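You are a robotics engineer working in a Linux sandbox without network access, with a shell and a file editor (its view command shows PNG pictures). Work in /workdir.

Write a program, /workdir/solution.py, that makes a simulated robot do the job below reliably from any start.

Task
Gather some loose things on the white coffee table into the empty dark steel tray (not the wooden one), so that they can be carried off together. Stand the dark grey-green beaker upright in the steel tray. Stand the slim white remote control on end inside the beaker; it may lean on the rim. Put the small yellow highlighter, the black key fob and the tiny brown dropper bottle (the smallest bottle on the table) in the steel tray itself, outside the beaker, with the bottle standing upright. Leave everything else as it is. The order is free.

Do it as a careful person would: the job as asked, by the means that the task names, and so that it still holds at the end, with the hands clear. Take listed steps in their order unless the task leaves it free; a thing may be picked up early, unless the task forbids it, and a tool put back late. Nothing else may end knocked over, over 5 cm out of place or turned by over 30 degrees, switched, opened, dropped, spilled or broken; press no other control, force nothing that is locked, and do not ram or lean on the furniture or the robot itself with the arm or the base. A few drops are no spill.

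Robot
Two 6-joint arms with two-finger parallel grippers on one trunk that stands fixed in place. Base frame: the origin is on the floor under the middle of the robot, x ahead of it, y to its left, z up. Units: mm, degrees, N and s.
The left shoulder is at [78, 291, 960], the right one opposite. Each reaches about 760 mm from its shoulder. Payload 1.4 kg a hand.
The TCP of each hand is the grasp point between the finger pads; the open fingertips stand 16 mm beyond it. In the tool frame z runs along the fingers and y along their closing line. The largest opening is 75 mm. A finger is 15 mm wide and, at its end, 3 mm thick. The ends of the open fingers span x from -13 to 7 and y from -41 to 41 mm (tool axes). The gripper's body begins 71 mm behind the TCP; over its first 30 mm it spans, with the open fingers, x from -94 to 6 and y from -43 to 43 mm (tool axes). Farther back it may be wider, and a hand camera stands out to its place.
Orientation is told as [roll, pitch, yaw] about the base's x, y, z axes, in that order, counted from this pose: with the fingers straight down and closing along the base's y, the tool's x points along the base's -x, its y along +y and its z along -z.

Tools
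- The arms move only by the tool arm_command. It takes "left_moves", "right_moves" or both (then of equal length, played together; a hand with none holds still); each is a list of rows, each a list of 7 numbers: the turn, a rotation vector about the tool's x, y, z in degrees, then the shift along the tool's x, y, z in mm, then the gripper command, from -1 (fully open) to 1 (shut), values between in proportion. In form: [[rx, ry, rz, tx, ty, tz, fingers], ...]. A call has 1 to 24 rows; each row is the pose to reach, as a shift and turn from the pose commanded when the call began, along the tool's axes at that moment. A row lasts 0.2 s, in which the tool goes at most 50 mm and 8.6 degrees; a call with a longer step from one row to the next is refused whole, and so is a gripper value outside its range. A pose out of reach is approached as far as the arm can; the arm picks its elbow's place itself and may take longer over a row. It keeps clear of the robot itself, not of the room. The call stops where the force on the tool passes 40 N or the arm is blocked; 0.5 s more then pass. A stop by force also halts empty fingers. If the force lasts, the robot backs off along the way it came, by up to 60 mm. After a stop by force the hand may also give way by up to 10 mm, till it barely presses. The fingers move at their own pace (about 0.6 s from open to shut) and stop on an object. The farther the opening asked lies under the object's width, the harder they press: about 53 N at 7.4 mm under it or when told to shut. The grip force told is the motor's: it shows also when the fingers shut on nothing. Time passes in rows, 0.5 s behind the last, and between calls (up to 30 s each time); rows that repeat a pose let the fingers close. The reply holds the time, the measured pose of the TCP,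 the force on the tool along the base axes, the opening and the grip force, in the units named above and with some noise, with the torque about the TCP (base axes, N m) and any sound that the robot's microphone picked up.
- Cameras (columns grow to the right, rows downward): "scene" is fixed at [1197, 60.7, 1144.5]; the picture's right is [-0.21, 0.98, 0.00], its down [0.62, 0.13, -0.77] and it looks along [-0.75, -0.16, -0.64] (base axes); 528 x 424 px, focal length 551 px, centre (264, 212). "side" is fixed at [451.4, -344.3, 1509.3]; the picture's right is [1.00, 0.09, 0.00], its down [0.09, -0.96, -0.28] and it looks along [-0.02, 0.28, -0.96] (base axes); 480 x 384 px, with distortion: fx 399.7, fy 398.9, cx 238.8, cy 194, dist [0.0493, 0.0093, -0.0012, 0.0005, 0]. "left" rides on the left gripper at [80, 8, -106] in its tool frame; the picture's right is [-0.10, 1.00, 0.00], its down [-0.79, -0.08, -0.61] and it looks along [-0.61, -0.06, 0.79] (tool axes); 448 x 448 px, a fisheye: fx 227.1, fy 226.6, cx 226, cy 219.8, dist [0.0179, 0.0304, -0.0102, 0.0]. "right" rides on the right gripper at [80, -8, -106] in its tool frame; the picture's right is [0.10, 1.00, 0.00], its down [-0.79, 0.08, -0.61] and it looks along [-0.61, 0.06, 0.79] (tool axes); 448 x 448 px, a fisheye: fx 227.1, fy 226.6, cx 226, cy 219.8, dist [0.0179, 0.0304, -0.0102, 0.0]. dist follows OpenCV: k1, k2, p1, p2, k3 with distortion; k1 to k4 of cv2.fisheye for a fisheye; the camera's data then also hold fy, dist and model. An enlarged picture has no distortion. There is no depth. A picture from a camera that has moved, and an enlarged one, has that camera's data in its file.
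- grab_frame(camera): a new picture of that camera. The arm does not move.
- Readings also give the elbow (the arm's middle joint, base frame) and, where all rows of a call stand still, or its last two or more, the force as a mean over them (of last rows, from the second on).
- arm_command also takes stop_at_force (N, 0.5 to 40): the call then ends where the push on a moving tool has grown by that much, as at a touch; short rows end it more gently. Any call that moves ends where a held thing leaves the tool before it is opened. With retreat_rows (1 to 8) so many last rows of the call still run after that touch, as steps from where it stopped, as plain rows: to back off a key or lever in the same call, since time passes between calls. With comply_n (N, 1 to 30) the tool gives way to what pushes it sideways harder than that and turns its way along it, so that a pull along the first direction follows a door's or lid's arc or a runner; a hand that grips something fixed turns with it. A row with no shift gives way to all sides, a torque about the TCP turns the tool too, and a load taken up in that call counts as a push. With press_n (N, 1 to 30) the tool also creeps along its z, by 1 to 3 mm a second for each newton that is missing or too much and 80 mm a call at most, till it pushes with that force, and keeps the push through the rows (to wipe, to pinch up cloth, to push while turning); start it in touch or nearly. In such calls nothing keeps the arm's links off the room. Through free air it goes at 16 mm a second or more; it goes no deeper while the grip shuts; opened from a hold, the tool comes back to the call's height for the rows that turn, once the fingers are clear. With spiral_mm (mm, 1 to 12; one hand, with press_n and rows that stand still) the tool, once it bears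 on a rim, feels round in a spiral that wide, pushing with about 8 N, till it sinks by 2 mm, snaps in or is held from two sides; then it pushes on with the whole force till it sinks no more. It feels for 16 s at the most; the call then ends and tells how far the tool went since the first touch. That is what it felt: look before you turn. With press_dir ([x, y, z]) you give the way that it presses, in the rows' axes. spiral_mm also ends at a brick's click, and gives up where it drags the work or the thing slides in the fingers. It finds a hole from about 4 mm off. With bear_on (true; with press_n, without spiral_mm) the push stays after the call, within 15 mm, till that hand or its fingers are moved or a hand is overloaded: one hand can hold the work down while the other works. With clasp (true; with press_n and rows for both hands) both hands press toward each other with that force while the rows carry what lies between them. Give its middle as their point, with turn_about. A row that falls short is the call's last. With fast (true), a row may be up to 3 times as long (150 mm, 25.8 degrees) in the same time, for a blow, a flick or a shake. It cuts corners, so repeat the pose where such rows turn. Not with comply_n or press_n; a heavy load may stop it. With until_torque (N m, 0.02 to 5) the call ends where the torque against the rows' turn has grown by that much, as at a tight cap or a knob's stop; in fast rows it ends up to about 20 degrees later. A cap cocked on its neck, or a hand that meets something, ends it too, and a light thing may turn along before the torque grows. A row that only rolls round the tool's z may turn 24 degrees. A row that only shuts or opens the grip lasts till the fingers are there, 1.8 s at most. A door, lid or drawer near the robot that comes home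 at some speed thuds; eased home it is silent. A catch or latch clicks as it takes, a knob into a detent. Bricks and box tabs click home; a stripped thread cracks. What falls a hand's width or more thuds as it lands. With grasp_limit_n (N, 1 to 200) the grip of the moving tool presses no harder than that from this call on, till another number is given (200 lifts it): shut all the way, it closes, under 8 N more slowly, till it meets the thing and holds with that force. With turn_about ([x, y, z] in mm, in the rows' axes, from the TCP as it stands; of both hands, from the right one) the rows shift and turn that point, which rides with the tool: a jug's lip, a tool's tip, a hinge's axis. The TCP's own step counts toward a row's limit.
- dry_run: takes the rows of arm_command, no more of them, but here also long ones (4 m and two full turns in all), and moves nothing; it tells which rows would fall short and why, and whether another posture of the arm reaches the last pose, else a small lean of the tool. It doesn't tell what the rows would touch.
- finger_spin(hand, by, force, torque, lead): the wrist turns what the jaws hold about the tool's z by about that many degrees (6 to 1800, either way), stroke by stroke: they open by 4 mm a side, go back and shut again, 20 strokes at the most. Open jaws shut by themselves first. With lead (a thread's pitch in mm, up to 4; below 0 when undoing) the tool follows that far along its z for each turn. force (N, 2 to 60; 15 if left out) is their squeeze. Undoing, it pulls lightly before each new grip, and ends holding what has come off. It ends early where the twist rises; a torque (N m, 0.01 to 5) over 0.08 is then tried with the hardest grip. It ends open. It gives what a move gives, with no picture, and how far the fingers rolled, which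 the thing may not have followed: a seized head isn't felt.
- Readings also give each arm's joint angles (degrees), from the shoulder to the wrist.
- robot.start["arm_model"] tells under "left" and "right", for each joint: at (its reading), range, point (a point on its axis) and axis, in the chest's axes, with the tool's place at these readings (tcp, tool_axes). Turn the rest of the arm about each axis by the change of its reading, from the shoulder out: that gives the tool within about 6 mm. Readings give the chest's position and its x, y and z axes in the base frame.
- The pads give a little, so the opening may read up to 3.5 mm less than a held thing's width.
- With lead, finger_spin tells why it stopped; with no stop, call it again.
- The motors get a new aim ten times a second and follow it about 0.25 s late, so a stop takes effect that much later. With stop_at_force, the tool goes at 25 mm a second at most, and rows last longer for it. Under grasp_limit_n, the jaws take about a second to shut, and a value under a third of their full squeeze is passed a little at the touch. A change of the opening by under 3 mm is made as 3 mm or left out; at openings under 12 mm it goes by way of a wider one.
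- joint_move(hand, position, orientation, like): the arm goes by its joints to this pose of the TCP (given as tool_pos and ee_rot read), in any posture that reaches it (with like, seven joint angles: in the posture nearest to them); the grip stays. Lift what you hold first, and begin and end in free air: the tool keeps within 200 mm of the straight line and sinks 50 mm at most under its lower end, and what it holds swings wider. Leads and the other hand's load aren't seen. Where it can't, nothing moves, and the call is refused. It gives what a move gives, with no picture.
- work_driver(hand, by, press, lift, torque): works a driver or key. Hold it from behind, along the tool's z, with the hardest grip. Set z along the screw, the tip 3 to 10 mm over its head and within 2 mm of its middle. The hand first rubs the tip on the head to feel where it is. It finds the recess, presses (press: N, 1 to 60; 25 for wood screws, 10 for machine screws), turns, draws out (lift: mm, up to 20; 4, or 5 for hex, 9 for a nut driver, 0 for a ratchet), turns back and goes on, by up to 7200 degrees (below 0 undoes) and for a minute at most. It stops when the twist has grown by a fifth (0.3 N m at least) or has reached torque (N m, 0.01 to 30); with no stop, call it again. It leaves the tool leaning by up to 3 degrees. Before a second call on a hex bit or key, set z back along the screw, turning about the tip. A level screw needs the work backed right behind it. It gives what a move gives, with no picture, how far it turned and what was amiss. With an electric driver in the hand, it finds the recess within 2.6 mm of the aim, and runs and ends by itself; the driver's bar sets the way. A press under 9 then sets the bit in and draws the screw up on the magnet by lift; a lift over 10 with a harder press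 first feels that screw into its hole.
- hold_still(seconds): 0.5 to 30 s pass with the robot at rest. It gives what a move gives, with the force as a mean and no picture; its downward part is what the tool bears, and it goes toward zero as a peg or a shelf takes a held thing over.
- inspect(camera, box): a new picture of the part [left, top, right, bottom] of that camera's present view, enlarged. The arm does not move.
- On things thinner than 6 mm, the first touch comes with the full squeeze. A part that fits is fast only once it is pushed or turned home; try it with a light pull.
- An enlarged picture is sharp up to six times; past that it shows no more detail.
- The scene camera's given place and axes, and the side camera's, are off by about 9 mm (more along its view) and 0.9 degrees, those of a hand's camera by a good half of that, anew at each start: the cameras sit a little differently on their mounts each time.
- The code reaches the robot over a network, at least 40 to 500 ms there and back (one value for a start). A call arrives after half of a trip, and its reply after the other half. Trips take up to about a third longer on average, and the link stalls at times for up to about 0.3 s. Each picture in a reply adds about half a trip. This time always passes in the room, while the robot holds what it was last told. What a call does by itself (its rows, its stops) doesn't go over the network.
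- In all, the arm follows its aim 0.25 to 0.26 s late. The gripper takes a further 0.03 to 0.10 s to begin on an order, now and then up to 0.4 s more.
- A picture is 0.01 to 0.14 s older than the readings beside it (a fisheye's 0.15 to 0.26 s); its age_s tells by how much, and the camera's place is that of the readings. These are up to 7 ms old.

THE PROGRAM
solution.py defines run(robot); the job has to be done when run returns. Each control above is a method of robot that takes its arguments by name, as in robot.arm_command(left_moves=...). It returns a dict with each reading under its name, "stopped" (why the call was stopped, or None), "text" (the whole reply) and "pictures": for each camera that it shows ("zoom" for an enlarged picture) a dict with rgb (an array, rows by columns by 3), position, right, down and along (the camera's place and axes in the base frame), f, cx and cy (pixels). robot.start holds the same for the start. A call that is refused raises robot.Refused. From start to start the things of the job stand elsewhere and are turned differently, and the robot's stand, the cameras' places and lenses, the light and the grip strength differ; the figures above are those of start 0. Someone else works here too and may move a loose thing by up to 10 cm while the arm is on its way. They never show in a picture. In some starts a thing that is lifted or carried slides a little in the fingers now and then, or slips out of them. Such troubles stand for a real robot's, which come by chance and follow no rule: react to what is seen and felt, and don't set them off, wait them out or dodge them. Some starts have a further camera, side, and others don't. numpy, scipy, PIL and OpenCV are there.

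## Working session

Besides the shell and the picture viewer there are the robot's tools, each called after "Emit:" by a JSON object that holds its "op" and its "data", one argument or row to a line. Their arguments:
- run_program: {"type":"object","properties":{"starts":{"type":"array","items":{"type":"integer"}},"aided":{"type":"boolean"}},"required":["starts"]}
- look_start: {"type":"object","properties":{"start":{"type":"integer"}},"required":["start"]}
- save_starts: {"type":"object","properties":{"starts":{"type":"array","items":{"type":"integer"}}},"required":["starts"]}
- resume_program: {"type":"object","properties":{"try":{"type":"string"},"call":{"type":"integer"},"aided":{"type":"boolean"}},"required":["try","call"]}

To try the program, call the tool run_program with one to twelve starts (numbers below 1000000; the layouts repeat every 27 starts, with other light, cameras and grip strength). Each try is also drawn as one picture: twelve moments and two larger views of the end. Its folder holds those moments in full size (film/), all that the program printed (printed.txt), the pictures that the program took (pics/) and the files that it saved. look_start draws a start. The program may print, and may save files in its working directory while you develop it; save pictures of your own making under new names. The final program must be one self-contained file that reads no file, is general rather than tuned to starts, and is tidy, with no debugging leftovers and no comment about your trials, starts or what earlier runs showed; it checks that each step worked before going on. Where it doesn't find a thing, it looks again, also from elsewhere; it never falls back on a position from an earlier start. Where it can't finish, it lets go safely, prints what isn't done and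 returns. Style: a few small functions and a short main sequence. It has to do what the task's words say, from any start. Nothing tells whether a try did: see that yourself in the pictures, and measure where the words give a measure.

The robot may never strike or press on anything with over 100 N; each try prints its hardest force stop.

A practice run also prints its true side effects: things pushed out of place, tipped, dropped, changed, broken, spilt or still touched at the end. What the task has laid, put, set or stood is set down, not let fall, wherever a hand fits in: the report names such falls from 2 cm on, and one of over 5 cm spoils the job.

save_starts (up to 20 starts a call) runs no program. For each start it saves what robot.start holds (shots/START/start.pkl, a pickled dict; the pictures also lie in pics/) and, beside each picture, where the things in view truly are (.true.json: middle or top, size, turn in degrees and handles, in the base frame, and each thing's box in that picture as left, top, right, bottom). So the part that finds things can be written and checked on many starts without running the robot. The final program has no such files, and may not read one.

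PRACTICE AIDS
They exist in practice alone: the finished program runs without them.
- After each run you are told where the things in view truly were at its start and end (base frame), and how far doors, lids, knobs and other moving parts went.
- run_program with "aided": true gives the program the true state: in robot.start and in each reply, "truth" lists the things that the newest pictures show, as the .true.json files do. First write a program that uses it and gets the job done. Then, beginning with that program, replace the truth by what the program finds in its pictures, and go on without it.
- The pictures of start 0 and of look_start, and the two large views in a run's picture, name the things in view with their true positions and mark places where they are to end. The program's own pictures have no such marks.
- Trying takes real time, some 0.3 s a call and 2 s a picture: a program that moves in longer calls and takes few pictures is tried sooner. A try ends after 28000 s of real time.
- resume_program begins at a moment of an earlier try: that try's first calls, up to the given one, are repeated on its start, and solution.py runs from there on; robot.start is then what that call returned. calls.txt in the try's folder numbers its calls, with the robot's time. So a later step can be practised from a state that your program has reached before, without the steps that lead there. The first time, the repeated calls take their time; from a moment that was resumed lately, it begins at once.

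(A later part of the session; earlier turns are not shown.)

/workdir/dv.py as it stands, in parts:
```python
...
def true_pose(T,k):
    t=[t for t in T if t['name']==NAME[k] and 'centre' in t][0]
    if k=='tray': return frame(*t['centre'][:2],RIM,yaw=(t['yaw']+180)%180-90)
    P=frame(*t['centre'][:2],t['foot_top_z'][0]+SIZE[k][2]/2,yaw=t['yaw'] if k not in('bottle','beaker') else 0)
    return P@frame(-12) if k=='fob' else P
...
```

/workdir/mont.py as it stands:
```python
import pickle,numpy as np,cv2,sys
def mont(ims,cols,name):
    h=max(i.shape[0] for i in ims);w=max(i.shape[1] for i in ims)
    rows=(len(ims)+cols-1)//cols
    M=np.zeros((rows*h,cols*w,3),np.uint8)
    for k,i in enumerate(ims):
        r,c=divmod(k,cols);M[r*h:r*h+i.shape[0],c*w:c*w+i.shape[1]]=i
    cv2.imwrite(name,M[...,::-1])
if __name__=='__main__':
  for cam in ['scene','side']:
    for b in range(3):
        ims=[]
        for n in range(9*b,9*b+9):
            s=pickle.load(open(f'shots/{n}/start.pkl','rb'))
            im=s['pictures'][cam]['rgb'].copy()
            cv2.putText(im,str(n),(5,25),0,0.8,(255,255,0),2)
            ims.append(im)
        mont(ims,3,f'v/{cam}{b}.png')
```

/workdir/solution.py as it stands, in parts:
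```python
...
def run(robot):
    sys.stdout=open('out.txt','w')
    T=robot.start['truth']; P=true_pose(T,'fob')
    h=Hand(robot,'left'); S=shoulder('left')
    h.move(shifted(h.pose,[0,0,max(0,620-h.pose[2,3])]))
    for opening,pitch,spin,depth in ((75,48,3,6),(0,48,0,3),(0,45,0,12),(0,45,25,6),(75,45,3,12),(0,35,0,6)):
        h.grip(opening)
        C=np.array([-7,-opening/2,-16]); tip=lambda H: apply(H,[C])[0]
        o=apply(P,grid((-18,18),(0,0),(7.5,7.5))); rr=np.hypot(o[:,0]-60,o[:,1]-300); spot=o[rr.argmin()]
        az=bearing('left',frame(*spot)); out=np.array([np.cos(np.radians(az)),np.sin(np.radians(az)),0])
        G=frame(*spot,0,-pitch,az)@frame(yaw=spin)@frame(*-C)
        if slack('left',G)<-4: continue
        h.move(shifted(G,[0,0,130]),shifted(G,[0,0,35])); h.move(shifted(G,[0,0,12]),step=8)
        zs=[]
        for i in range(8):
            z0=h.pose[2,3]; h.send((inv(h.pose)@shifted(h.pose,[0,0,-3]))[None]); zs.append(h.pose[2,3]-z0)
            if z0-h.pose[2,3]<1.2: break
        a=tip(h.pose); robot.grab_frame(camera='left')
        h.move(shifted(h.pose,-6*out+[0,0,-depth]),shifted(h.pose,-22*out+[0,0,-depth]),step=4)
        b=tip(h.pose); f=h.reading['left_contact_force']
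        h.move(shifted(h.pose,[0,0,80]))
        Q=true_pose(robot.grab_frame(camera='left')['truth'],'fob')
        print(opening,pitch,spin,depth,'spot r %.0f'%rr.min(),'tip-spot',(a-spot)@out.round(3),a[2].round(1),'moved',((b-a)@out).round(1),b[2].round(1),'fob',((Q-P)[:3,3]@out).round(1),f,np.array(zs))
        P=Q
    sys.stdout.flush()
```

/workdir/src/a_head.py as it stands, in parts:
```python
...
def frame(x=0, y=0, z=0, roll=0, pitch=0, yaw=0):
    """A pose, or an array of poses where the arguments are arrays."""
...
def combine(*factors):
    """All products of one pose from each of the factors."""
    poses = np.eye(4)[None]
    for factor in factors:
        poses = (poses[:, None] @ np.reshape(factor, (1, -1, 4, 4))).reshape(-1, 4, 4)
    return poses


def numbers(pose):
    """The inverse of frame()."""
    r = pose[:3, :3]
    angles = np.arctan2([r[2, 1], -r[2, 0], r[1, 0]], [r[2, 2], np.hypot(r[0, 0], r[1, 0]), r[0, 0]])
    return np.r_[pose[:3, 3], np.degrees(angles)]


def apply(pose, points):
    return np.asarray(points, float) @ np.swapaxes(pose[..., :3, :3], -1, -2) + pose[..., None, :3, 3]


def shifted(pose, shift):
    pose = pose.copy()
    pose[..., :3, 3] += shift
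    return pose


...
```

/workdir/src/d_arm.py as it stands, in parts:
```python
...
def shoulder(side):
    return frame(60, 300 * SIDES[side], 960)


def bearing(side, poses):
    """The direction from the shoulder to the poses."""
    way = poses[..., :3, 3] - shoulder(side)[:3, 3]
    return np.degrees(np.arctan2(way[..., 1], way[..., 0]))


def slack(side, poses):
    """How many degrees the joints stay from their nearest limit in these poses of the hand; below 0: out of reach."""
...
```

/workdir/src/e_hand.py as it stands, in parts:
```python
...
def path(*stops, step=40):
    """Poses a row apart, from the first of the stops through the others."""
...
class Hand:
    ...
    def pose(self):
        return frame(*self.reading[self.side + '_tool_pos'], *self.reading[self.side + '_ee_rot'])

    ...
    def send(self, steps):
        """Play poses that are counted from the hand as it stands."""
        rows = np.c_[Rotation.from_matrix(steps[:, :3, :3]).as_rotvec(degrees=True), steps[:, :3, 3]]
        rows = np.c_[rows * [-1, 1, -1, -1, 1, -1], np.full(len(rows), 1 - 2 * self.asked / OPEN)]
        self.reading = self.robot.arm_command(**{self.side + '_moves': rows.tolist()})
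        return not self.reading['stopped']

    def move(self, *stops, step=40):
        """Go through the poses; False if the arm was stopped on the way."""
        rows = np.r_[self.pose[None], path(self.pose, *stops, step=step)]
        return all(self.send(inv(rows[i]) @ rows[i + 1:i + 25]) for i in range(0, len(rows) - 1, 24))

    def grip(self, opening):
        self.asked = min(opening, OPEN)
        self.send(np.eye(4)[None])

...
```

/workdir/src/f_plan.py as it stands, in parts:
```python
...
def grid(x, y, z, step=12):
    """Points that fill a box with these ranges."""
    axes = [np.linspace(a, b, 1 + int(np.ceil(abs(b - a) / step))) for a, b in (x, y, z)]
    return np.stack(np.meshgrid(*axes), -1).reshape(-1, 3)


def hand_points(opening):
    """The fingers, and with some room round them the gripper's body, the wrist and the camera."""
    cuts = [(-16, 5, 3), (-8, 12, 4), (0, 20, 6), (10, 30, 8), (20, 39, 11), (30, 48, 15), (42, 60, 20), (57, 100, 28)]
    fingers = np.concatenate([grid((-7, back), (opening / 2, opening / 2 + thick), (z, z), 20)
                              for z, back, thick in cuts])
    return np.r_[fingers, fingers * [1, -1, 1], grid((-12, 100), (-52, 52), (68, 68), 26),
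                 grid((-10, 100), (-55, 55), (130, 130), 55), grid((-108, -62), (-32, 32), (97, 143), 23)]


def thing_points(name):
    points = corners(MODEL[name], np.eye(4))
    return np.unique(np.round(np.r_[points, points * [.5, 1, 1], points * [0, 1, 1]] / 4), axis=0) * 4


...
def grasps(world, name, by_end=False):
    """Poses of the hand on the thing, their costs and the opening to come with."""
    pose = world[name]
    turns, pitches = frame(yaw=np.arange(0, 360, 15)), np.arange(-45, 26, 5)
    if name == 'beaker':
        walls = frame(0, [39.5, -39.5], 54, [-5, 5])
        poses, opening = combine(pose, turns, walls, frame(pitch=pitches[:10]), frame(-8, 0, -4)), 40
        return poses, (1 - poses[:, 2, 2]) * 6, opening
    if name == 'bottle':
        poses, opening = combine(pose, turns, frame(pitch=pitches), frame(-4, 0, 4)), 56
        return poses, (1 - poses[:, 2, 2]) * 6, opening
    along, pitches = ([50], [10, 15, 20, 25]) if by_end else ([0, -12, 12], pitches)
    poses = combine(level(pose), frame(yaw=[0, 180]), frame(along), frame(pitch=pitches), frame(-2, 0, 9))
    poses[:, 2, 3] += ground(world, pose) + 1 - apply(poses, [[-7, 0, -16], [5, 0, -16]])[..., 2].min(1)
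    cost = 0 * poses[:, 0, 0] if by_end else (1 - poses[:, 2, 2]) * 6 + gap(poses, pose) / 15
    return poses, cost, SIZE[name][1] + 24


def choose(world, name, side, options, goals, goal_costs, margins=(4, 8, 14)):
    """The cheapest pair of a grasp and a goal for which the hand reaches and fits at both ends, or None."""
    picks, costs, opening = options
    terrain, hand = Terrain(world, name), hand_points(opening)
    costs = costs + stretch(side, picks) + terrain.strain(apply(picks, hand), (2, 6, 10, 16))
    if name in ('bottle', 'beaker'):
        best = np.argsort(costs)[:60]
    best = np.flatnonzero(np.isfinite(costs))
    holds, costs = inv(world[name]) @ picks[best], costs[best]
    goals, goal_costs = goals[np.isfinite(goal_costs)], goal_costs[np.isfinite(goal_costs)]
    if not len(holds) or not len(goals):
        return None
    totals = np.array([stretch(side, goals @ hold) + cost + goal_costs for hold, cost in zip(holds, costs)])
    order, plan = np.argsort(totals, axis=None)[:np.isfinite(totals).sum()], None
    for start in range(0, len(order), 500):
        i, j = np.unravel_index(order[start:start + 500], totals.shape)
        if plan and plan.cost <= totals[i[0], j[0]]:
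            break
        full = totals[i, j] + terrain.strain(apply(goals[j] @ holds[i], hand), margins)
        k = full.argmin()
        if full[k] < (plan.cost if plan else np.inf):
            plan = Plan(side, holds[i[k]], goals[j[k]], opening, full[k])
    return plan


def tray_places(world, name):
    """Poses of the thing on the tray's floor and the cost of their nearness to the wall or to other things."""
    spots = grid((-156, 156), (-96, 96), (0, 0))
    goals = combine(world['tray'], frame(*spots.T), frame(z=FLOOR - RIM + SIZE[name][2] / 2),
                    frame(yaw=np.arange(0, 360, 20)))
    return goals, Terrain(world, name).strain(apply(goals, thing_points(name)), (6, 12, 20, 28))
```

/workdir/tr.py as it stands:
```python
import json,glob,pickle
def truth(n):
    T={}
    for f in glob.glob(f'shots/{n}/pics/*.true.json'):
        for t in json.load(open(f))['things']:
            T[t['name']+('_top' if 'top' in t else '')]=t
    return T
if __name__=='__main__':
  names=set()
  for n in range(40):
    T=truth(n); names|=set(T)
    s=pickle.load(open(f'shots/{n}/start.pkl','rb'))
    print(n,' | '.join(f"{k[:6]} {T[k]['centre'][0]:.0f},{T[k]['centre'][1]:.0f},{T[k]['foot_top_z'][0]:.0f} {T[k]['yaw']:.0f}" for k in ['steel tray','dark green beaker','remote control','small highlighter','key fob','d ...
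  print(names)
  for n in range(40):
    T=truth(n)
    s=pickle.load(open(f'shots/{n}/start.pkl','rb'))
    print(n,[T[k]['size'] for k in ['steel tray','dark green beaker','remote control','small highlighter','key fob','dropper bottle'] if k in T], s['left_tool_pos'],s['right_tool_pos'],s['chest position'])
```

Emit:
{"op": "run_program", "data": {
  "starts": [9,15],
  "aided": true
}}

```text
start 9: the program ran to its end; ended at 28 s after 25 calls; force stops 0; side effects: none; picture: runs/010_start9/film.png
truly, at the start (base frame, mm): dark green beaker middle [507.0, -287.0, 479.0], turned 89.0 degrees; steel tray top [490.0, -90.0, 427.0], turned -90.0 degrees; remote control middle [378.0, -354.0, 433.0], turned 65.0 degrees; tea cup top [507.0, -287.0, 430.0], turned 89.0 degrees; small highlighter middle [445.0, 104.0, 431.0], turned 33.0 degrees; key fob middle [648.0, 141.0, 432.0], turned 11.0 degrees; dropper bottle middle [330.0, 140.0, 459.0], turned -90.0 degrees; lid middle [330.0, 140.0, 488.0], turned -90.0 degrees; tall red tea tin lid middle [417.0, 335.0, 667.0], turned -92.0 degrees; tall red tea tin middle [417.0, 335.0, 569.0], turned -92.0 degrees; round red tea caddy lid middle [586.0, 324.0, 634.0], turned -90.0 degrees; steel tray middle [490.0, -90.0, 449.0], turned -90.0 degrees; round red tea caddy middle [586.0, 324.0, 548.0], turned -90.0 degrees; orange tea tin lid middle [414.0, 429.0, 630.0], turned -92.0 degrees; slim red tea caddy lid middle [539.0, 412.0, 614.0], turned -90.0 degrees; orange tea tin middle [414.0, 429.0, 548.0], turned -92.0 degrees
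truly, at the end (base frame, mm): dark green beaker middle [507.0, -287.0, 479.0], turned 89.0 degrees; steel tray top [490.0, -90.0, 427.0], turned -90.0 degrees; remote control middle [378.0, -354.0, 433.0], turned 65.0 degrees; tea cup top [507.0, -287.0, 430.0], turned 89.0 degrees; small highlighter middle [445.0, 104.0, 431.0], turned 33.0 degrees; key fob middle [648.0, 141.0, 432.0], turned 11.0 degrees; dropper bottle middle [330.0, 140.0, 459.0], turned -90.0 degrees; round red tea caddy middle [586.0, 324.0, 548.0], turned -90.0 degrees; round red tea caddy lid middle [586.0, 324.0, 634.0], turned -90.0 degrees; tall red tea tin middle [417.0, 335.0, 569.0], turned -92.0 degrees; lid middle [330.0, 140.0, 488.0], turned -90.0 degrees; slim red tea caddy middle [539.0, 412.0, 537.0], turned -90.0 degrees; steel tray middle [490.0, -90.0, 449.0], turned -90.0 degrees; navy box middle [777.0, 344.0, 480.0], turned -80.0 degrees; slim red tea caddy lid middle [539.0, 412.0, 614.0], turned -90.0 degrees; tall red tea tin lid middle [417.0, 335.0, 667.0], turned -92.0 degrees

start 15: the program ran to its end; ended at 17 s after 16 calls; force stops 0; side effects: none; picture: runs/010_start15/film.png
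truly, at the start (base frame, mm): dark green beaker middle [577.0, -373.0, 479.0], turned -163.0 degrees; steel tray top [496.0, -54.0, 427.0], turned -92.0 degrees; remote control middle [402.0, -272.0, 433.0], turned 41.0 degrees; tea cup top [577.0, -373.0, 430.0], turned -163.0 degrees; small highlighter middle [427.0, 210.0, 431.0], turned 120.0 degrees; key fob middle [636.0, 159.0, 432.0], turned -86.0 degrees; dropper bottle middle [330.0, 190.0, 459.0], turned -90.0 degrees; lid middle [330.0, 190.0, 488.0], turned -90.0 degrees; tall red tea tin lid middle [417.0, 385.0, 667.0], turned -92.0 degrees; tall red tea tin middle [417.0, 385.0, 569.0], turned -92.0 degrees; round red tea caddy lid middle [586.0, 374.0, 634.0], turned -90.0 degrees; steel tray middle [496.0, -54.0, 449.0], turned -92.0 degrees; round red tea caddy middle [586.0, 374.0, 548.0], turned -90.0 degrees; orange tea tin lid middle [414.0, 479.0, 630.0], turned -92.0 degrees; slim red tea caddy lid middle [539.0, 461.0, 614.0], turned -90.0 degrees; orange tea tin middle [414.0, 479.0, 548.0], turned -92.0 degrees
truly, at the end (base frame, mm): dark green beaker middle [577.0, -373.0, 479.0], turned -163.0 degrees; steel tray top [496.0, -54.0, 427.0], turned -92.0 degrees; remote control middle [402.0, -272.0, 433.0], turned 41.0 degrees; small highlighter middle [427.0, 210.0, 431.0], turned 120.0 degrees; key fob middle [636.0, 159.0, 432.0], turned -86.0 degrees; dropper bottle middle [330.0, 190.0, 459.0], turned -90.0 degrees; round red tea caddy middle [586.0, 374.0, 548.0], turned -90.0 degrees; round red tea caddy lid middle [586.0, 374.0, 634.0], turned -90.0 degrees; tall red tea tin middle [417.0, 385.0, 569.0], turned -92.0 degrees; lid middle [330.0, 190.0, 488.0], turned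 -90.0 degrees; slim red tea caddy middle [539.0, 461.0, 537.0], turned -90.0 degrees; navy box middle [777.0, 394.0, 480.0], turned -80.0 degrees; steel tray middle [496.0, -54.0, 449.0], turned -92.0 degrees; slim red tea caddy lid middle [539.0, 461.0, 614.0], turned -90.0 degrees; tall red tea tin lid middle [417.0, 385.0, 667.0], turned -92.0 degrees; wooden tea tray middle [613.0, 502.0, 447.0], turned -92.0 degrees
```

```bash
cd /workdir && tail runs/010_start*/out.txt
```

```text
==> runs/010_start15/out.txt <==
0 48 0 3 spot r 585 tip-spot -0.7743715743911296 447.1 moved -28.4 436.2 fob 0.0 [7.5, -1.2, -9.2] [-3.5 -2.   0. ]

==> runs/010_start9/out.txt <==
75 48 3 6 spot r 582 tip-spot -0.470060411012579 446.3 moved -23.9 437.1 fob 0.0 [5.4, -1.7, -7.9] [-3.  -2.   0.1]
0 48 0 3 spot r 582 tip-spot 2.8075521358599778 447.2 moved -23.0 440.4 fob 0.0 [5.3, -1.9, -5.2] [-4.2 -1.6 -0.4]
```

```bash
cd /workdir && python - <<'EOF'
s=open('solution.py').read()
s=s.replace("((75,48,3,6),(0,48,0,3),(0,45,0,12),(0,45,25,6),(75,45,3,12),(0,35,0,6)):","((0,48,0,3),(0,48,0,10),(75,48,3,3),(75,48,3,10),(0,45,25,6),(0,30,0,6),(75,45,38,6),(0,48,0,18)):")
s=s.replace("grid((-18,18),(0,0),(7.5,7.5))","grid((-26,26),(0,0),(7.5,7.5))").replace("-22*out","-16*out").replace("-6*out","-2*out").replace("if slack('left',G)<-4: continue","if slack('left',G)<2: continue").replace("'tip-spot',(a-spot)@out.round(3)","'tip-spot',((a-spot)@out).round(1)")
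s=s.replace("a=tip(h.pose); robot.grab_frame(camera='left')","a=tip(h.pose)")
s=s.replace("(-26,26)","(-20,20)")
open('solution.py','w').write(s)
EOF
```

```text
(no output)
```

Emit:
{"op": "run_program", "data": {
  "starts": [5,19],
  "aided": true
}}

```text
start 5: the program ran to its end; ended at 125 s after 102 calls; force stops 0; side effects: drop bottle/cap on the floor; drop bottle broken; drop bottle/cap was pushed out of place; picture: runs/011_start5/film.png
truly, at the start (base frame, mm): dark green beaker middle [582.0, -278.0, 479.0], turned 111.0 degrees; steel tray top [490.0, 10.0, 427.0], turned -90.0 degrees; remote control middle [331.0, -319.0, 433.0], turned 57.0 degrees; tea cup top [582.0, -278.0, 430.0], turned 111.0 degrees; small highlighter middle [536.0, 188.0, 431.0], turned 140.0 degrees; key fob middle [582.0, 291.0, 432.0], turned -136.0 degrees; dropper bottle middle [330.0, 240.0, 459.0], turned -90.0 degrees; lid middle [330.0, 240.0, 488.0], turned -90.0 degrees; tall red tea tin lid middle [417.0, 435.0, 667.0], turned -92.0 degrees; tall red tea tin middle [417.0, 435.0, 569.0], turned -92.0 degrees; steel tray middle [490.0, 10.0, 449.0], turned -90.0 degrees; round red tea caddy lid middle [586.0, 424.0, 634.0], turned -90.0 degrees; orange tea tin lid middle [414.0, 529.0, 630.0], turned -92.0 degrees; round red tea caddy middle [586.0, 424.0, 548.0], turned -90.0 degrees; slim red tea caddy lid middle [539.0, 512.0, 614.0], turned -90.0 degrees; orange tea tin middle [414.0, 529.0, 548.0], turned -92.0 degrees
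truly, at the end (base frame, mm): dark green beaker middle [582.0, -278.0, 479.0], turned 111.0 degrees; steel tray top [490.0, 10.0, 427.0], turned -90.0 degrees; remote control middle [331.0, -319.0, 433.0], turned 57.0 degrees; tea cup top [582.0, -278.0, 430.0], turned 111.0 degrees; small highlighter middle [536.0, 188.0, 431.0], turned 140.0 degrees; key fob middle [465.0, 270.0, 432.0], turned -140.0 degrees; dropper bottle middle [6732.0, -15347.0, -59971.0], turned 172.0 degrees; tall red tea tin middle [400.0, 440.0, 569.0], turned -92.0 degrees; round red tea caddy middle [589.0, 428.0, 548.0], turned -86.0 degrees; round red tea caddy lid middle [589.0, 428.0, 634.0], turned -86.0 degrees; steel tray middle [490.0, 10.0, 449.0], turned -90.0 degrees; tall red tea tin lid middle [400.0, 440.0, 667.0], turned -92.0 degrees; slim red tea caddy middle [539.0, 512.0, 537.0], turned -90.0 degrees; orange tea tin middle [414.0, 530.0, 548.0], turned -92.0 degrees; slim red tea caddy lid middle [539.0, 512.0, 614.0], turned -90.0 degrees; orange tea tin lid middle [414.0, 530.0, 630.0], turned -92.0 degrees

start 19: the program ran to its end; ended at 97 s after 79 calls; force stops 0; side effects: none; picture: runs/011_start19/film.png
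truly, at the start (base frame, mm): dark green beaker middle [528.0, -288.0, 479.0], turned 90.0 degrees; steel tray top [522.0, 28.0, 427.0], turned -91.0 degrees; remote control middle [326.0, -298.0, 433.0], turned 121.0 degrees; tea cup top [528.0, -288.0, 430.0], turned 90.0 degrees; small highlighter middle [394.0, 266.0, 431.0], turned 72.0 degrees; key fob middle [582.0, 266.0, 432.0], turned 132.0 degrees; dropper bottle middle [330.0, 240.0, 459.0], turned -90.0 degrees; lid middle [330.0, 240.0, 488.0], turned -90.0 degrees; tall red tea tin lid middle [417.0, 435.0, 667.0], turned -92.0 degrees; tall red tea tin middle [417.0, 435.0, 569.0], turned -92.0 degrees; round red tea caddy lid middle [586.0, 424.0, 634.0], turned -90.0 degrees; orange tea tin lid middle [414.0, 529.0, 630.0], turned -92.0 degrees; steel tray middle [522.0, 28.0, 449.0], turned -91.0 degrees; round red tea caddy middle [586.0, 424.0, 548.0], turned -90.0 degrees; slim red tea caddy lid middle [539.0, 512.0, 614.0], turned -90.0 degrees; orange tea tin middle [414.0, 529.0, 548.0], turned -92.0 degrees
truly, at the end (base frame, mm): dark green beaker middle [528.0, -288.0, 479.0], turned 90.0 degrees; steel tray top [522.0, 28.0, 427.0], turned -91.0 degrees; remote control middle [326.0, -298.0, 433.0], turned 121.0 degrees; tea cup top [528.0, -288.0, 430.0], turned 90.0 degrees; small highlighter middle [394.0, 266.0, 431.0], turned 72.0 degrees; key fob middle [563.0, 260.0, 432.0], turned 142.0 degrees; dropper bottle middle [330.0, 240.0, 459.0], turned -90.0 degrees; round red tea caddy middle [612.0, 456.0, 548.0], turned -92.0 degrees; tall red tea tin middle [418.0, 439.0, 569.0], turned -91.0 degrees; round red tea caddy lid middle [612.0, 456.0, 634.0], turned -92.0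 degrees; slim red tea caddy middle [539.0, 512.0, 537.0], turned -90.0 degrees; lid middle [330.0, 240.0, 488.0], turned -90.0 degrees; slim red tea caddy lid middle [539.0, 512.0, 614.0], turned -90.0 degrees; steel tray middle [522.0, 28.0, 449.0], turned -91.0 degrees; navy box middle [777.0, 444.0, 480.0], turned -80.0 degrees; tall red tea tin lid middle [418.0, 439.0, 667.0], turned -91.0 degrees
```

```bash
cd /workdir && tail runs/011_start*/out.txt
```

```text
==> runs/011_start19/out.txt <==
0 48 0 3 spot r 517 tip-spot 4.3 443.5 moved -8.6 443.8 fob 0.0 [4.3, -0.5, -5.0] [-3.5 -2.6 -3.8 -0.2]
0 48 0 10 spot r 517 tip-spot 5.2 443.6 moved -1.5 443.5 fob 1.0 [3.3, 0.3, -2.8] [-1.6 -2.9 -2.9 -1.8 -0.1]
75 48 3 3 spot r 518 tip-spot 0.9 449.6 moved -16.9 441.6 fob 0.0 [3.1, -0.3, -3.2] [-0.1]
75 48 3 10 spot r 518 tip-spot 4.1 441.1 moved -0.7 441.0 fob 0.0 [3.7, -1.0, -0.6] [-2.  -3.9 -1.8 -0.1]
0 45 25 6 spot r 518 tip-spot 7.0 442.5 moved -5.7 442.7 fob 8.8 [3.5, 0.5, -3.3] [-2.9 -3.4 -2.  -2.  -0.7]
0 30 0 6 spot r 527 tip-spot 1.4 441.8 moved 1.7 442.2 fob -2.7 [7.2, -0.2, -2.9] [-3.  -3.5 -2.1 -1. ]
75 45 38 6 spot r 524 tip-spot 16.8 461.9 moved -3.2 463.7 fob 0.0 [2.1, -1.3, 2.1] [-3.  -2.2 -0.4]
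0 48 0 18 spot r 524 tip-spot 6.3 443.4 moved 2.8 438.9 fob -24.4 [5.6, -0.1, -5.3] [-3.7 -2.4 -3.3 -1. ]

==> runs/011_start5/out.txt <==
0 48 0 3 spot r 516 tip-spot 9.1 433.4 moved -10.1 433.4 fob 0.0 [3.2, -0.3, -4.6] [-3.3 -2.3 -3.5 -3.4 -2.5 -3.8 -2.6 -0.5]
0 48 0 10 spot r 516 tip-spot 5.7 433.2 moved -0.1 432.7 fob 0.0 [3.8, 0.0, -2.5] [-2.5 -3.5 -2.7 -2.9 -2.5 -3.8 -1.7 -0.2]
75 48 3 3 spot r 516 tip-spot 5.7 436.0 moved -10.6 434.7 fob 0.0 [2.6, 0.0, -2.8] [-2.1 -3.6 -2.  -2.6 -2.5 -1.3 -0.7]
75 48 3 10 spot r 516 tip-spot 3.8 438.2 moved -5.2 434.3 fob 0.0 [2.4, 0.0, 0.1] [-1.8 -3.8 -2.3 -2.7 -0.9]
0 45 25 6 spot r 516 tip-spot 4.0 434.8 moved -4.1 434.3 fob -1.0 [2.8, 0.1, -1.3] [-2.3 -2.5 -3.3 -3.6 -2.3 -3.2 -0.4]
0 30 0 6 spot r 515 tip-spot 2.4 431.4 moved -14.5 420.7 fob -77.7 [5.4, -0.8, -4.7] [-2.6 -1.9 -4.  -1.6 -4.2 -2.4 -2.5 -2.1]
75 45 38 6 spot r 442 tip-spot 8.0 454.9 moved -3.4 454.6 fob 0.0 [1.8, -0.9, 2.7] [-26.4  -0.1]
0 48 0 18 spot r 442 tip-spot 5.8 432.4 moved 3.4 427.6 fob -37.7 [1.8, 0.5, 3.8] [-2.3 -3.1 -2.1 -3.5 -2.5 -3.  -2.3 -0.8]
```

```bash
cd /workdir && cat > solution.py <<'EOF'
import sys; sys.path.insert(0,'/workdir')
from dv import *
def run(robot):
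    sys.stdout=open('out.txt','w')
    T=robot.start['truth']; P=true_pose(T,'fob')
    h=Hand(robot,'left'); S=shoulder('left')
    h.move(shifted(h.pose,[0,0,max(0,620-h.pose[2,3])])); h.grip(0)
    C=np.array([-7,0,-16]); tip=lambda H: apply(H,[C])[0]
    for pitch,depth in ((48,8),(48,2),(25,5)):
        spot=apply(P,[[-10,0,7.5]])[0]
        az=bearing('left',frame(*spot)); out=np.array([np.cos(np.radians(az)),np.sin(np.radians(az)),0])
        G=frame(*spot,0,-pitch,az)@frame(*-C)
        if slack('left',G)<1: continue
        h.move(shifted(G,[0,0,130]),shifted(G,[0,0,35])); h.move(shifted(G,[0,0,12]),step=8)
        for i in range(8):
            z0=h.pose[2,3]; h.send((inv(h.pose)@shifted(h.pose,[0,0,-3]))[None])
            if i and z0-h.pose[2,3]<1.2: break
        print('pitch',pitch,'depth',depth)
        for d in ([0,0,-depth],-12*out,-12*out,-12*out):
            h.move(shifted(h.pose,d),step=4)
            Q=true_pose(robot.inspect(camera='left',box=[166,140,286,260])['truth'],'fob')
            print('  tip',tip(h.pose)-spot,numbers(h.pose)[3:],'fob',numbers(Q)-numbers(P),h.reading['left_contact_force'])
        h.move(shifted(h.pose,[0,0,80])); P=Q
    sys.stdout.flush()
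EOF
```

```text
(no output)
```

Emit:
{"op": "run_program", "data": {
  "starts": [1],
  "aided": true
}}

```text
start 1: the program ran to its end; ended at 28 s after 28 calls; force stops 0; side effects: none; picture: runs/012_start1/film.png
truly, at the start (base frame, mm): dark green beaker middle [557.0, -343.0, 479.0], turned 148.0 degrees; steel tray top [537.0, -86.0, 427.0], turned 93.0 degrees; remote control middle [365.0, -309.0, 433.0], turned 140.0 degrees; tea cup top [557.0, -343.0, 430.0], turned 148.0 degrees; small highlighter middle [566.0, 172.0, 431.0], turned -50.0 degrees; key fob middle [579.0, 258.0, 432.0], turned 11.0 degrees; dropper bottle middle [330.0, 190.0, 459.0], turned -90.0 degrees; lid middle [330.0, 190.0, 488.0], turned -90.0 degrees; tall red tea tin lid middle [417.0, 385.0, 667.0], turned -92.0 degrees; tall red tea tin middle [417.0, 385.0, 569.0], turned -92.0 degrees; round red tea caddy lid middle [586.0, 374.0, 634.0], turned -90.0 degrees; steel tray middle [537.0, -86.0, 449.0], turned 93.0 degrees; round red tea caddy middle [586.0, 374.0, 548.0], turned -90.0 degrees; orange tea tin lid middle [414.0, 479.0, 630.0], turned -92.0 degrees; slim red tea caddy lid middle [539.0, 461.0, 614.0], turned -90.0 degrees; orange tea tin middle [414.0, 479.0, 548.0], turned -92.0 degrees
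truly, at the end (base frame, mm): dark green beaker middle [557.0, -343.0, 479.0], turned 148.0 degrees; steel tray top [537.0, -86.0, 427.0], turned 93.0 degrees; remote control middle [365.0, -309.0, 433.0], turned 140.0 degrees; tea cup top [557.0, -343.0, 430.0], turned 148.0 degrees; small highlighter middle [566.0, 172.0, 431.0], turned -50.0 degrees; key fob middle [604.0, 256.0, 432.0], turned 10.0 degrees; dropper bottle middle [330.0, 190.0, 459.0], turned -90.0 degrees; round red tea caddy middle [586.0, 374.0, 548.0], turned -90.0 degrees; round red tea caddy lid middle [586.0, 374.0, 634.0], turned -90.0 degrees; tall red tea tin middle [417.0, 385.0, 569.0], turned -92.0 degrees; slim red tea caddy middle [539.0, 461.0, 537.0], turned -90.0 degrees; lid middle [330.0, 190.0, 488.0], turned -90.0 degrees; slim red tea caddy lid middle [539.0, 461.0, 614.0], turned -90.0 degrees; tall red tea tin lid middle [417.0, 385.0, 667.0], turned -92.0 degrees; orange tea tin middle [414.0, 479.0, 548.0], turned -92.0 degrees; wooden tea tray middle [613.0, 502.0, 447.0], turned -92.0 degrees
```

```bash
cd /workdir && tail -20 runs/012_start*/out.txt;  python -c "
from mont import *
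import glob
ims=[]
for f in sorted(glob.glob(f'runs/012_start1/pics/*zoom*.png')):
        im=cv2.imread(f)[...,::-1]; ims.append(cv2.resize((255*(im[60:330]/255)**.5).astype(np.uint8),None,fx=.7,fy=.7))
mont(ims,4,'v/g.png')"
```

```text
pitch 48 depth 8
  tip [21.4 -2.2 14. ] [ -0.1 -51.3  -5.2] fob [18. -1.  0.  0.  0.  0.] [-1.8, 0.3, 7.9]
  tip [13.6 -1.9 15. ] [ -0.2 -52.8  -5.4] fob [18. -1.  0.  0.  0.  0.] [2.4, -0.5, 0.6]
  tip [ 1.7 -0.1 15.3] [ -0.2 -53.   -5.3] fob [18. -1.  0.  0.  0.  0.] [3.1, -0.7, -1.5]
  tip [-27.7   2.4   5.1] [ -0.3 -49.3  -5.3] fob [18. -1.  0.  0.  0.  0.] [1.3, -0.6, 1.4]
pitch 48 depth 2
  tip [11.2 -1.2 14.3] [  0.1 -49.9  -5.4] fob [ 8.  -0.8  0.   0.   0.  -1. ] [-0.4, -0.3, 3.5]
  tip [ 5.6 -0.3 15.1] [  0.  -51.6  -5.3] fob [ 7.  -0.8  0.   0.   0.  -1. ] [2.6, 0.0, -1.7]
  tip [-7.6  0.9 15. ] [  0.  -51.4  -5.3] fob [ 7.  -0.8  0.   0.   0.  -1. ] [2.0, -0.1, -1.8]
  tip [-20.7   2.2  15.1] [  0.  -51.5  -5.3] fob [ 7.  -0.8  0.   0.   0.  -1. ] [2.3, 0.2, -1.3]
```

View /workdir/v/g.png

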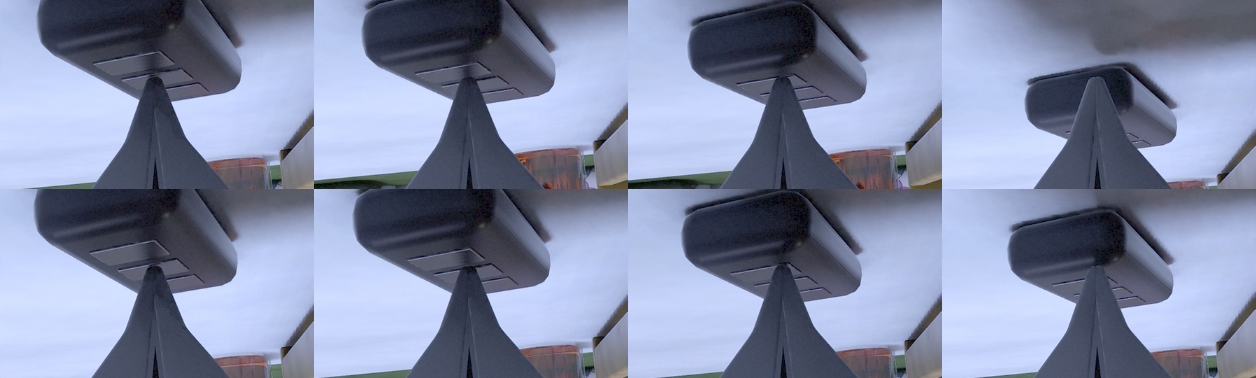

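```bash
cd /workdir && python - <<'EOF'
s=open('solution.py').read()
s=s.replace("for pitch,depth in ((48,8),(48,2),(25,5)):","for pitch,depth in ((48,8),(48,16),(35,12)):")
s=s.replace("""        for d in ([0,0,-depth],-12*out,-12*out,-12*out):
            h.move(shifted(h.pose,d),step=4)
""","""        for d in (None,-15*out,-15*out):
            if d is None: h.send(frame(44,0,240)@frame(pitch=np.linspace(0,depth,9)[1:])@frame(-44,0,-240))
            else: h.move(shifted(h.pose,d),step=4)
""")
s=s.replace("h.reading['left_contact_force'])\n        h.move(shifted(h.pose,[0,0,80]))","h.reading['left_contact_force'],np.array(h.reading['left_ft_torque'])*10,h.reading['stopped'])\n        h.send(frame(44,0,240)@frame(pitch=-np.linspace(0,depth,5)[1:])@frame(-44,0,-240)); h.move(shifted(h.pose,[0,0,80]))")
s=s.replace("; P=Q\n","; P=true_pose(robot.inspect(camera='left',box=[126,100,326,300])['truth'],'fob'); print('  released',numbers(P)-numbers(Q))\n")
open('solution.py','w').write(s)
EOF
```

```text
(no output)
```

Emit:
{"op": "run_program", "data": {
  "starts": [1],
  "aided": true
}}

```text
start 1: the program ran to its end; ended at 44 s after 41 calls; force stops 0; side effects: none; picture: runs/013_start1/film.png
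truly, at the start (base frame, mm): dark green beaker middle [557.0, -343.0, 479.0], turned 148.0 degrees; steel tray top [537.0, -86.0, 427.0], turned 93.0 degrees; remote control middle [365.0, -309.0, 433.0], turned 140.0 degrees; tea cup top [557.0, -343.0, 430.0], turned 148.0 degrees; small highlighter middle [566.0, 172.0, 431.0], turned -50.0 degrees; key fob middle [579.0, 258.0, 432.0], turned 11.0 degrees; dropper bottle middle [330.0, 190.0, 459.0], turned -90.0 degrees; lid middle [330.0, 190.0, 488.0], turned -90.0 degrees; tall red tea tin lid middle [417.0, 385.0, 667.0], turned -92.0 degrees; tall red tea tin middle [417.0, 385.0, 569.0], turned -92.0 degrees; round red tea caddy lid middle [586.0, 374.0, 634.0], turned -90.0 degrees; steel tray middle [537.0, -86.0, 449.0], turned 93.0 degrees; round red tea caddy middle [586.0, 374.0, 548.0], turned -90.0 degrees; orange tea tin lid middle [414.0, 479.0, 630.0], turned -92.0 degrees; slim red tea caddy lid middle [539.0, 461.0, 614.0], turned -90.0 degrees; orange tea tin middle [414.0, 479.0, 548.0], turned -92.0 degrees
truly, at the end (base frame, mm): dark green beaker middle [557.0, -343.0, 479.0], turned 148.0 degrees; steel tray top [537.0, -86.0, 427.0], turned 93.0 degrees; remote control middle [365.0, -309.0, 433.0], turned 140.0 degrees; tea cup top [557.0, -343.0, 430.0], turned 148.0 degrees; small highlighter middle [566.0, 172.0, 431.0], turned -50.0 degrees; key fob middle [479.0, 267.0, 432.0], turned 10.0 degrees; dropper bottle middle [330.0, 190.0, 459.0], turned -90.0 degrees; tall red tea tin middle [417.0, 385.0, 569.0], turned -92.0 degrees; round red tea caddy middle [586.0, 374.0, 548.0], turned -90.0 degrees; lid middle [330.0, 190.0, 488.0], turned -90.0 degrees; round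 red tea caddy lid middle [586.0, 374.0, 634.0], turned -90.0 degrees; tall red tea tin lid middle [417.0, 385.0, 667.0], turned -92.0 degrees; slim red tea caddy middle [539.0, 461.0, 537.0], turned -90.0 degrees; orange tea tin middle [414.0, 479.0, 548.0], turned -92.0 degrees; slim red tea caddy lid middle [539.0, 461.0, 614.0], turned -90.0 degrees; orange tea tin lid middle [414.0, 479.0, 630.0], turned -92.0 degrees
```

```bash
cd /workdir && tail -20 runs/013_start*/out.txt
```

```text
pitch 48 depth 8
  tip [11.7 -2.3 12.6] [ -0.3 -47.8  -5.4] fob [8. 0. 0. 0. 0. 0.] [0.6, 0.2, 2.2] [-0.7 -0.6 -0.4] None
  tip [-3.6 -0.4 12.3] [ -0.4 -47.3  -5.3] fob [-7.  1.  0.  0.  0.  0.] [3.4, -0.5, 1.2] [-0.4  0.   0.1] None
  tip [-18.8   1.2  12.4] [ -0.4 -47.4  -5.3] fob [-22.   2.   0.   0.   0.   0.] [3.4, -0.4, 0.2] [-0.2  0.1  0.2] None
  released [-2.  1.  0.  0.  0.  0.]
pitch 48 depth 16
  tip [ 4.4 -0.4  8.9] [ -0.1 -43.9  -5.2] fob [ 3.  -0.8  0.   0.   0.  -1. ] [2.7, 0.0, 4.3] [ 0.8 -0.4 -0.4] None
  tip [-12.    1.4   8.8] [ -0.1 -42.9  -5.2] fob [-15.    1.2   0.    0.    0.   -1. ] [3.0, -1.3, 4.9] [0.3 0.  0.2] None
  tip [-30.    3.2   9. ] [ -0.1 -42.7  -5.2] fob [-32.    2.2   0.    0.    0.   -1. ] [2.7, -0.5, 3.4] [ 0.6 -0.4  0.5] None
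  released [2. 0. 0. 0. 0. 0.]
pitch 35 depth 12
  tip [-8.7  0.7  5.9] [ -0.1 -30.3  -5.2] fob [-12.   1.   0.   0.   0.   0.] [5.9, -0.6, -0.6] [-0.1  0.9 -0.3] None
  tip [-27.3   2.7   5.3] [ -0.1 -29.4  -5.2] fob [-30.   2.   0.   0.   0.   0.] [3.7, -0.7, 3.3] [0.3 0.7 0.2] None
  tip [-44.2   4.5   5.2] [ -0.1 -29.3  -5.1] fob [-47.   4.   0.   0.   0.   0.] [3.0, -0.6, 1.3] [ 0.   0.3 -0.1] None
  released [1. 0. 0. 0. 0. 0.]
```

```bash
cd /workdir
python - <<'EOF'
p='/workdir/src/f_plan.py'; s=open(p).read()
a=s.index("    return np.r_[fingers, fingers * [1, -1, 1]"); b=s.index("def thing_points")
s=s[:a]+"""    camera = apply(combine(frame(-86, [-30, -10, 10, 30], 120), frame(pitch=np.arange(0, 360, 45))), [[19, 0, 0]])
    return np.r_[fingers, fingers * [1, -1, 1], grid((-12, 100), (-52, 52), (68, 68), 26), camera[:, 0],
                 grid((-50, 100), (-50, 50), (125, 125), 50)]


"""+s[b:]
s=s.replace("([0, -12, 12], pitches)","([0, -10, -20], pitches)").replace("spots = grid((-156, 156), (-96, 96), (0, 0))","spots = grid((-155, 155), (-95, 95), (0, 0), 10)")
s=s.replace("""    if name in ('bottle', 'beaker'):
        best = np.argsort(costs)[:60]
""","")
s=s.replace("(6, 12, 20, 28))","(4, 10, 18, 26))")
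open(p,'w').write(s)
EOF
python t5.py 10 0 17 12 8 16 1 20 7 13 9 24 25 21
```

```text
10: bot [-125.   65.] pitch -40 slack 8.1 cost 1.7 | highlighter NONE | fob NONE |  2
0: bot [-125.   45.] pitch -30 slack 8.0 cost 1.0 | highlighter NONE | fob NONE |  2
17: bot [-125.   45.] pitch -30 slack 8.0 cost 1.0 | highlighter NONE | fob NONE |  3
12: bot [-85.  65.] pitch -30 slack 7.6 cost 1.0 | highlighter NONE | fob [-105.  -15.] pitch -35 slack 5.4 cost 7.6 |  2
8: bot [-115.   35.] pitch -30 slack 7.7 cost 1.0 | hig [-55.  65.] pitch -40 slack 5.1 cost 10.4 | fob NONE |  2
16: bot [-75.  55.] pitch -30 slack 7.5 cost 1.0 | highlighter NONE | fob NONE |  2
1: bot [-125.   -5.] pitch -30 slack 8.2 cost 1.0 | hig [-135.   65.] pitch -15 slack 4.9 cost 11.9 | fob NONE |  2
20: bot [-115.  -15.] pitch -30 slack 8.0 cost 1.0 | hig [-125.   65.] pitch -15 slack 5.7 cost 5.8 | fob NONE |  2
7: bot [-75.  -5.] pitch -30 slack 7.8 cost 1.0 | hig [-45.  65.] pitch -30 slack 7.7 cost 1.3 | fob [-135.   25.] pitch 10 slack 5.3 cost 3.4 |  3
13: bot [-75.  -5.] pitch -30 slack 8.0 cost 1.0 | highlighter NONE | fob [-95.  65.] pitch -35 slack 14.7 cost 1.7 |  2
9: bot [-25.  45.] pitch -30 slack 8.0 cost 1.0 | hig [-115.   65.] pitch -5 slack 6.3 cost 3.5 | fob [-115.  -15.] pitch -30 slack 8.9 cost 2.0 |  3
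24: bot [-75.  -5.] pitch -30 slack 7.7 cost 1.0 | hig [-45.  65.] pitch -30 slack 6.6 cost 1.5 | fob [-125.   45.] pitch 5 slack 6.0 cost 2.0 |  2
25: bot [-75.  -5.] pitch -30 slack 8.0 cost 1.0 | hig [-45.  55.] pitch -35 slack 9.4 cost 1.5 | fob [-125.   45.] pitch -35 slack 12.2 cost 2.0 |  2
21: bot [-5. 65.] pitch -30 slack 7.7 cost 1.0 | highlighter NONE | fob [-105.   15.] pitch -20 slack 8.8 cost 0.7 |  2
```

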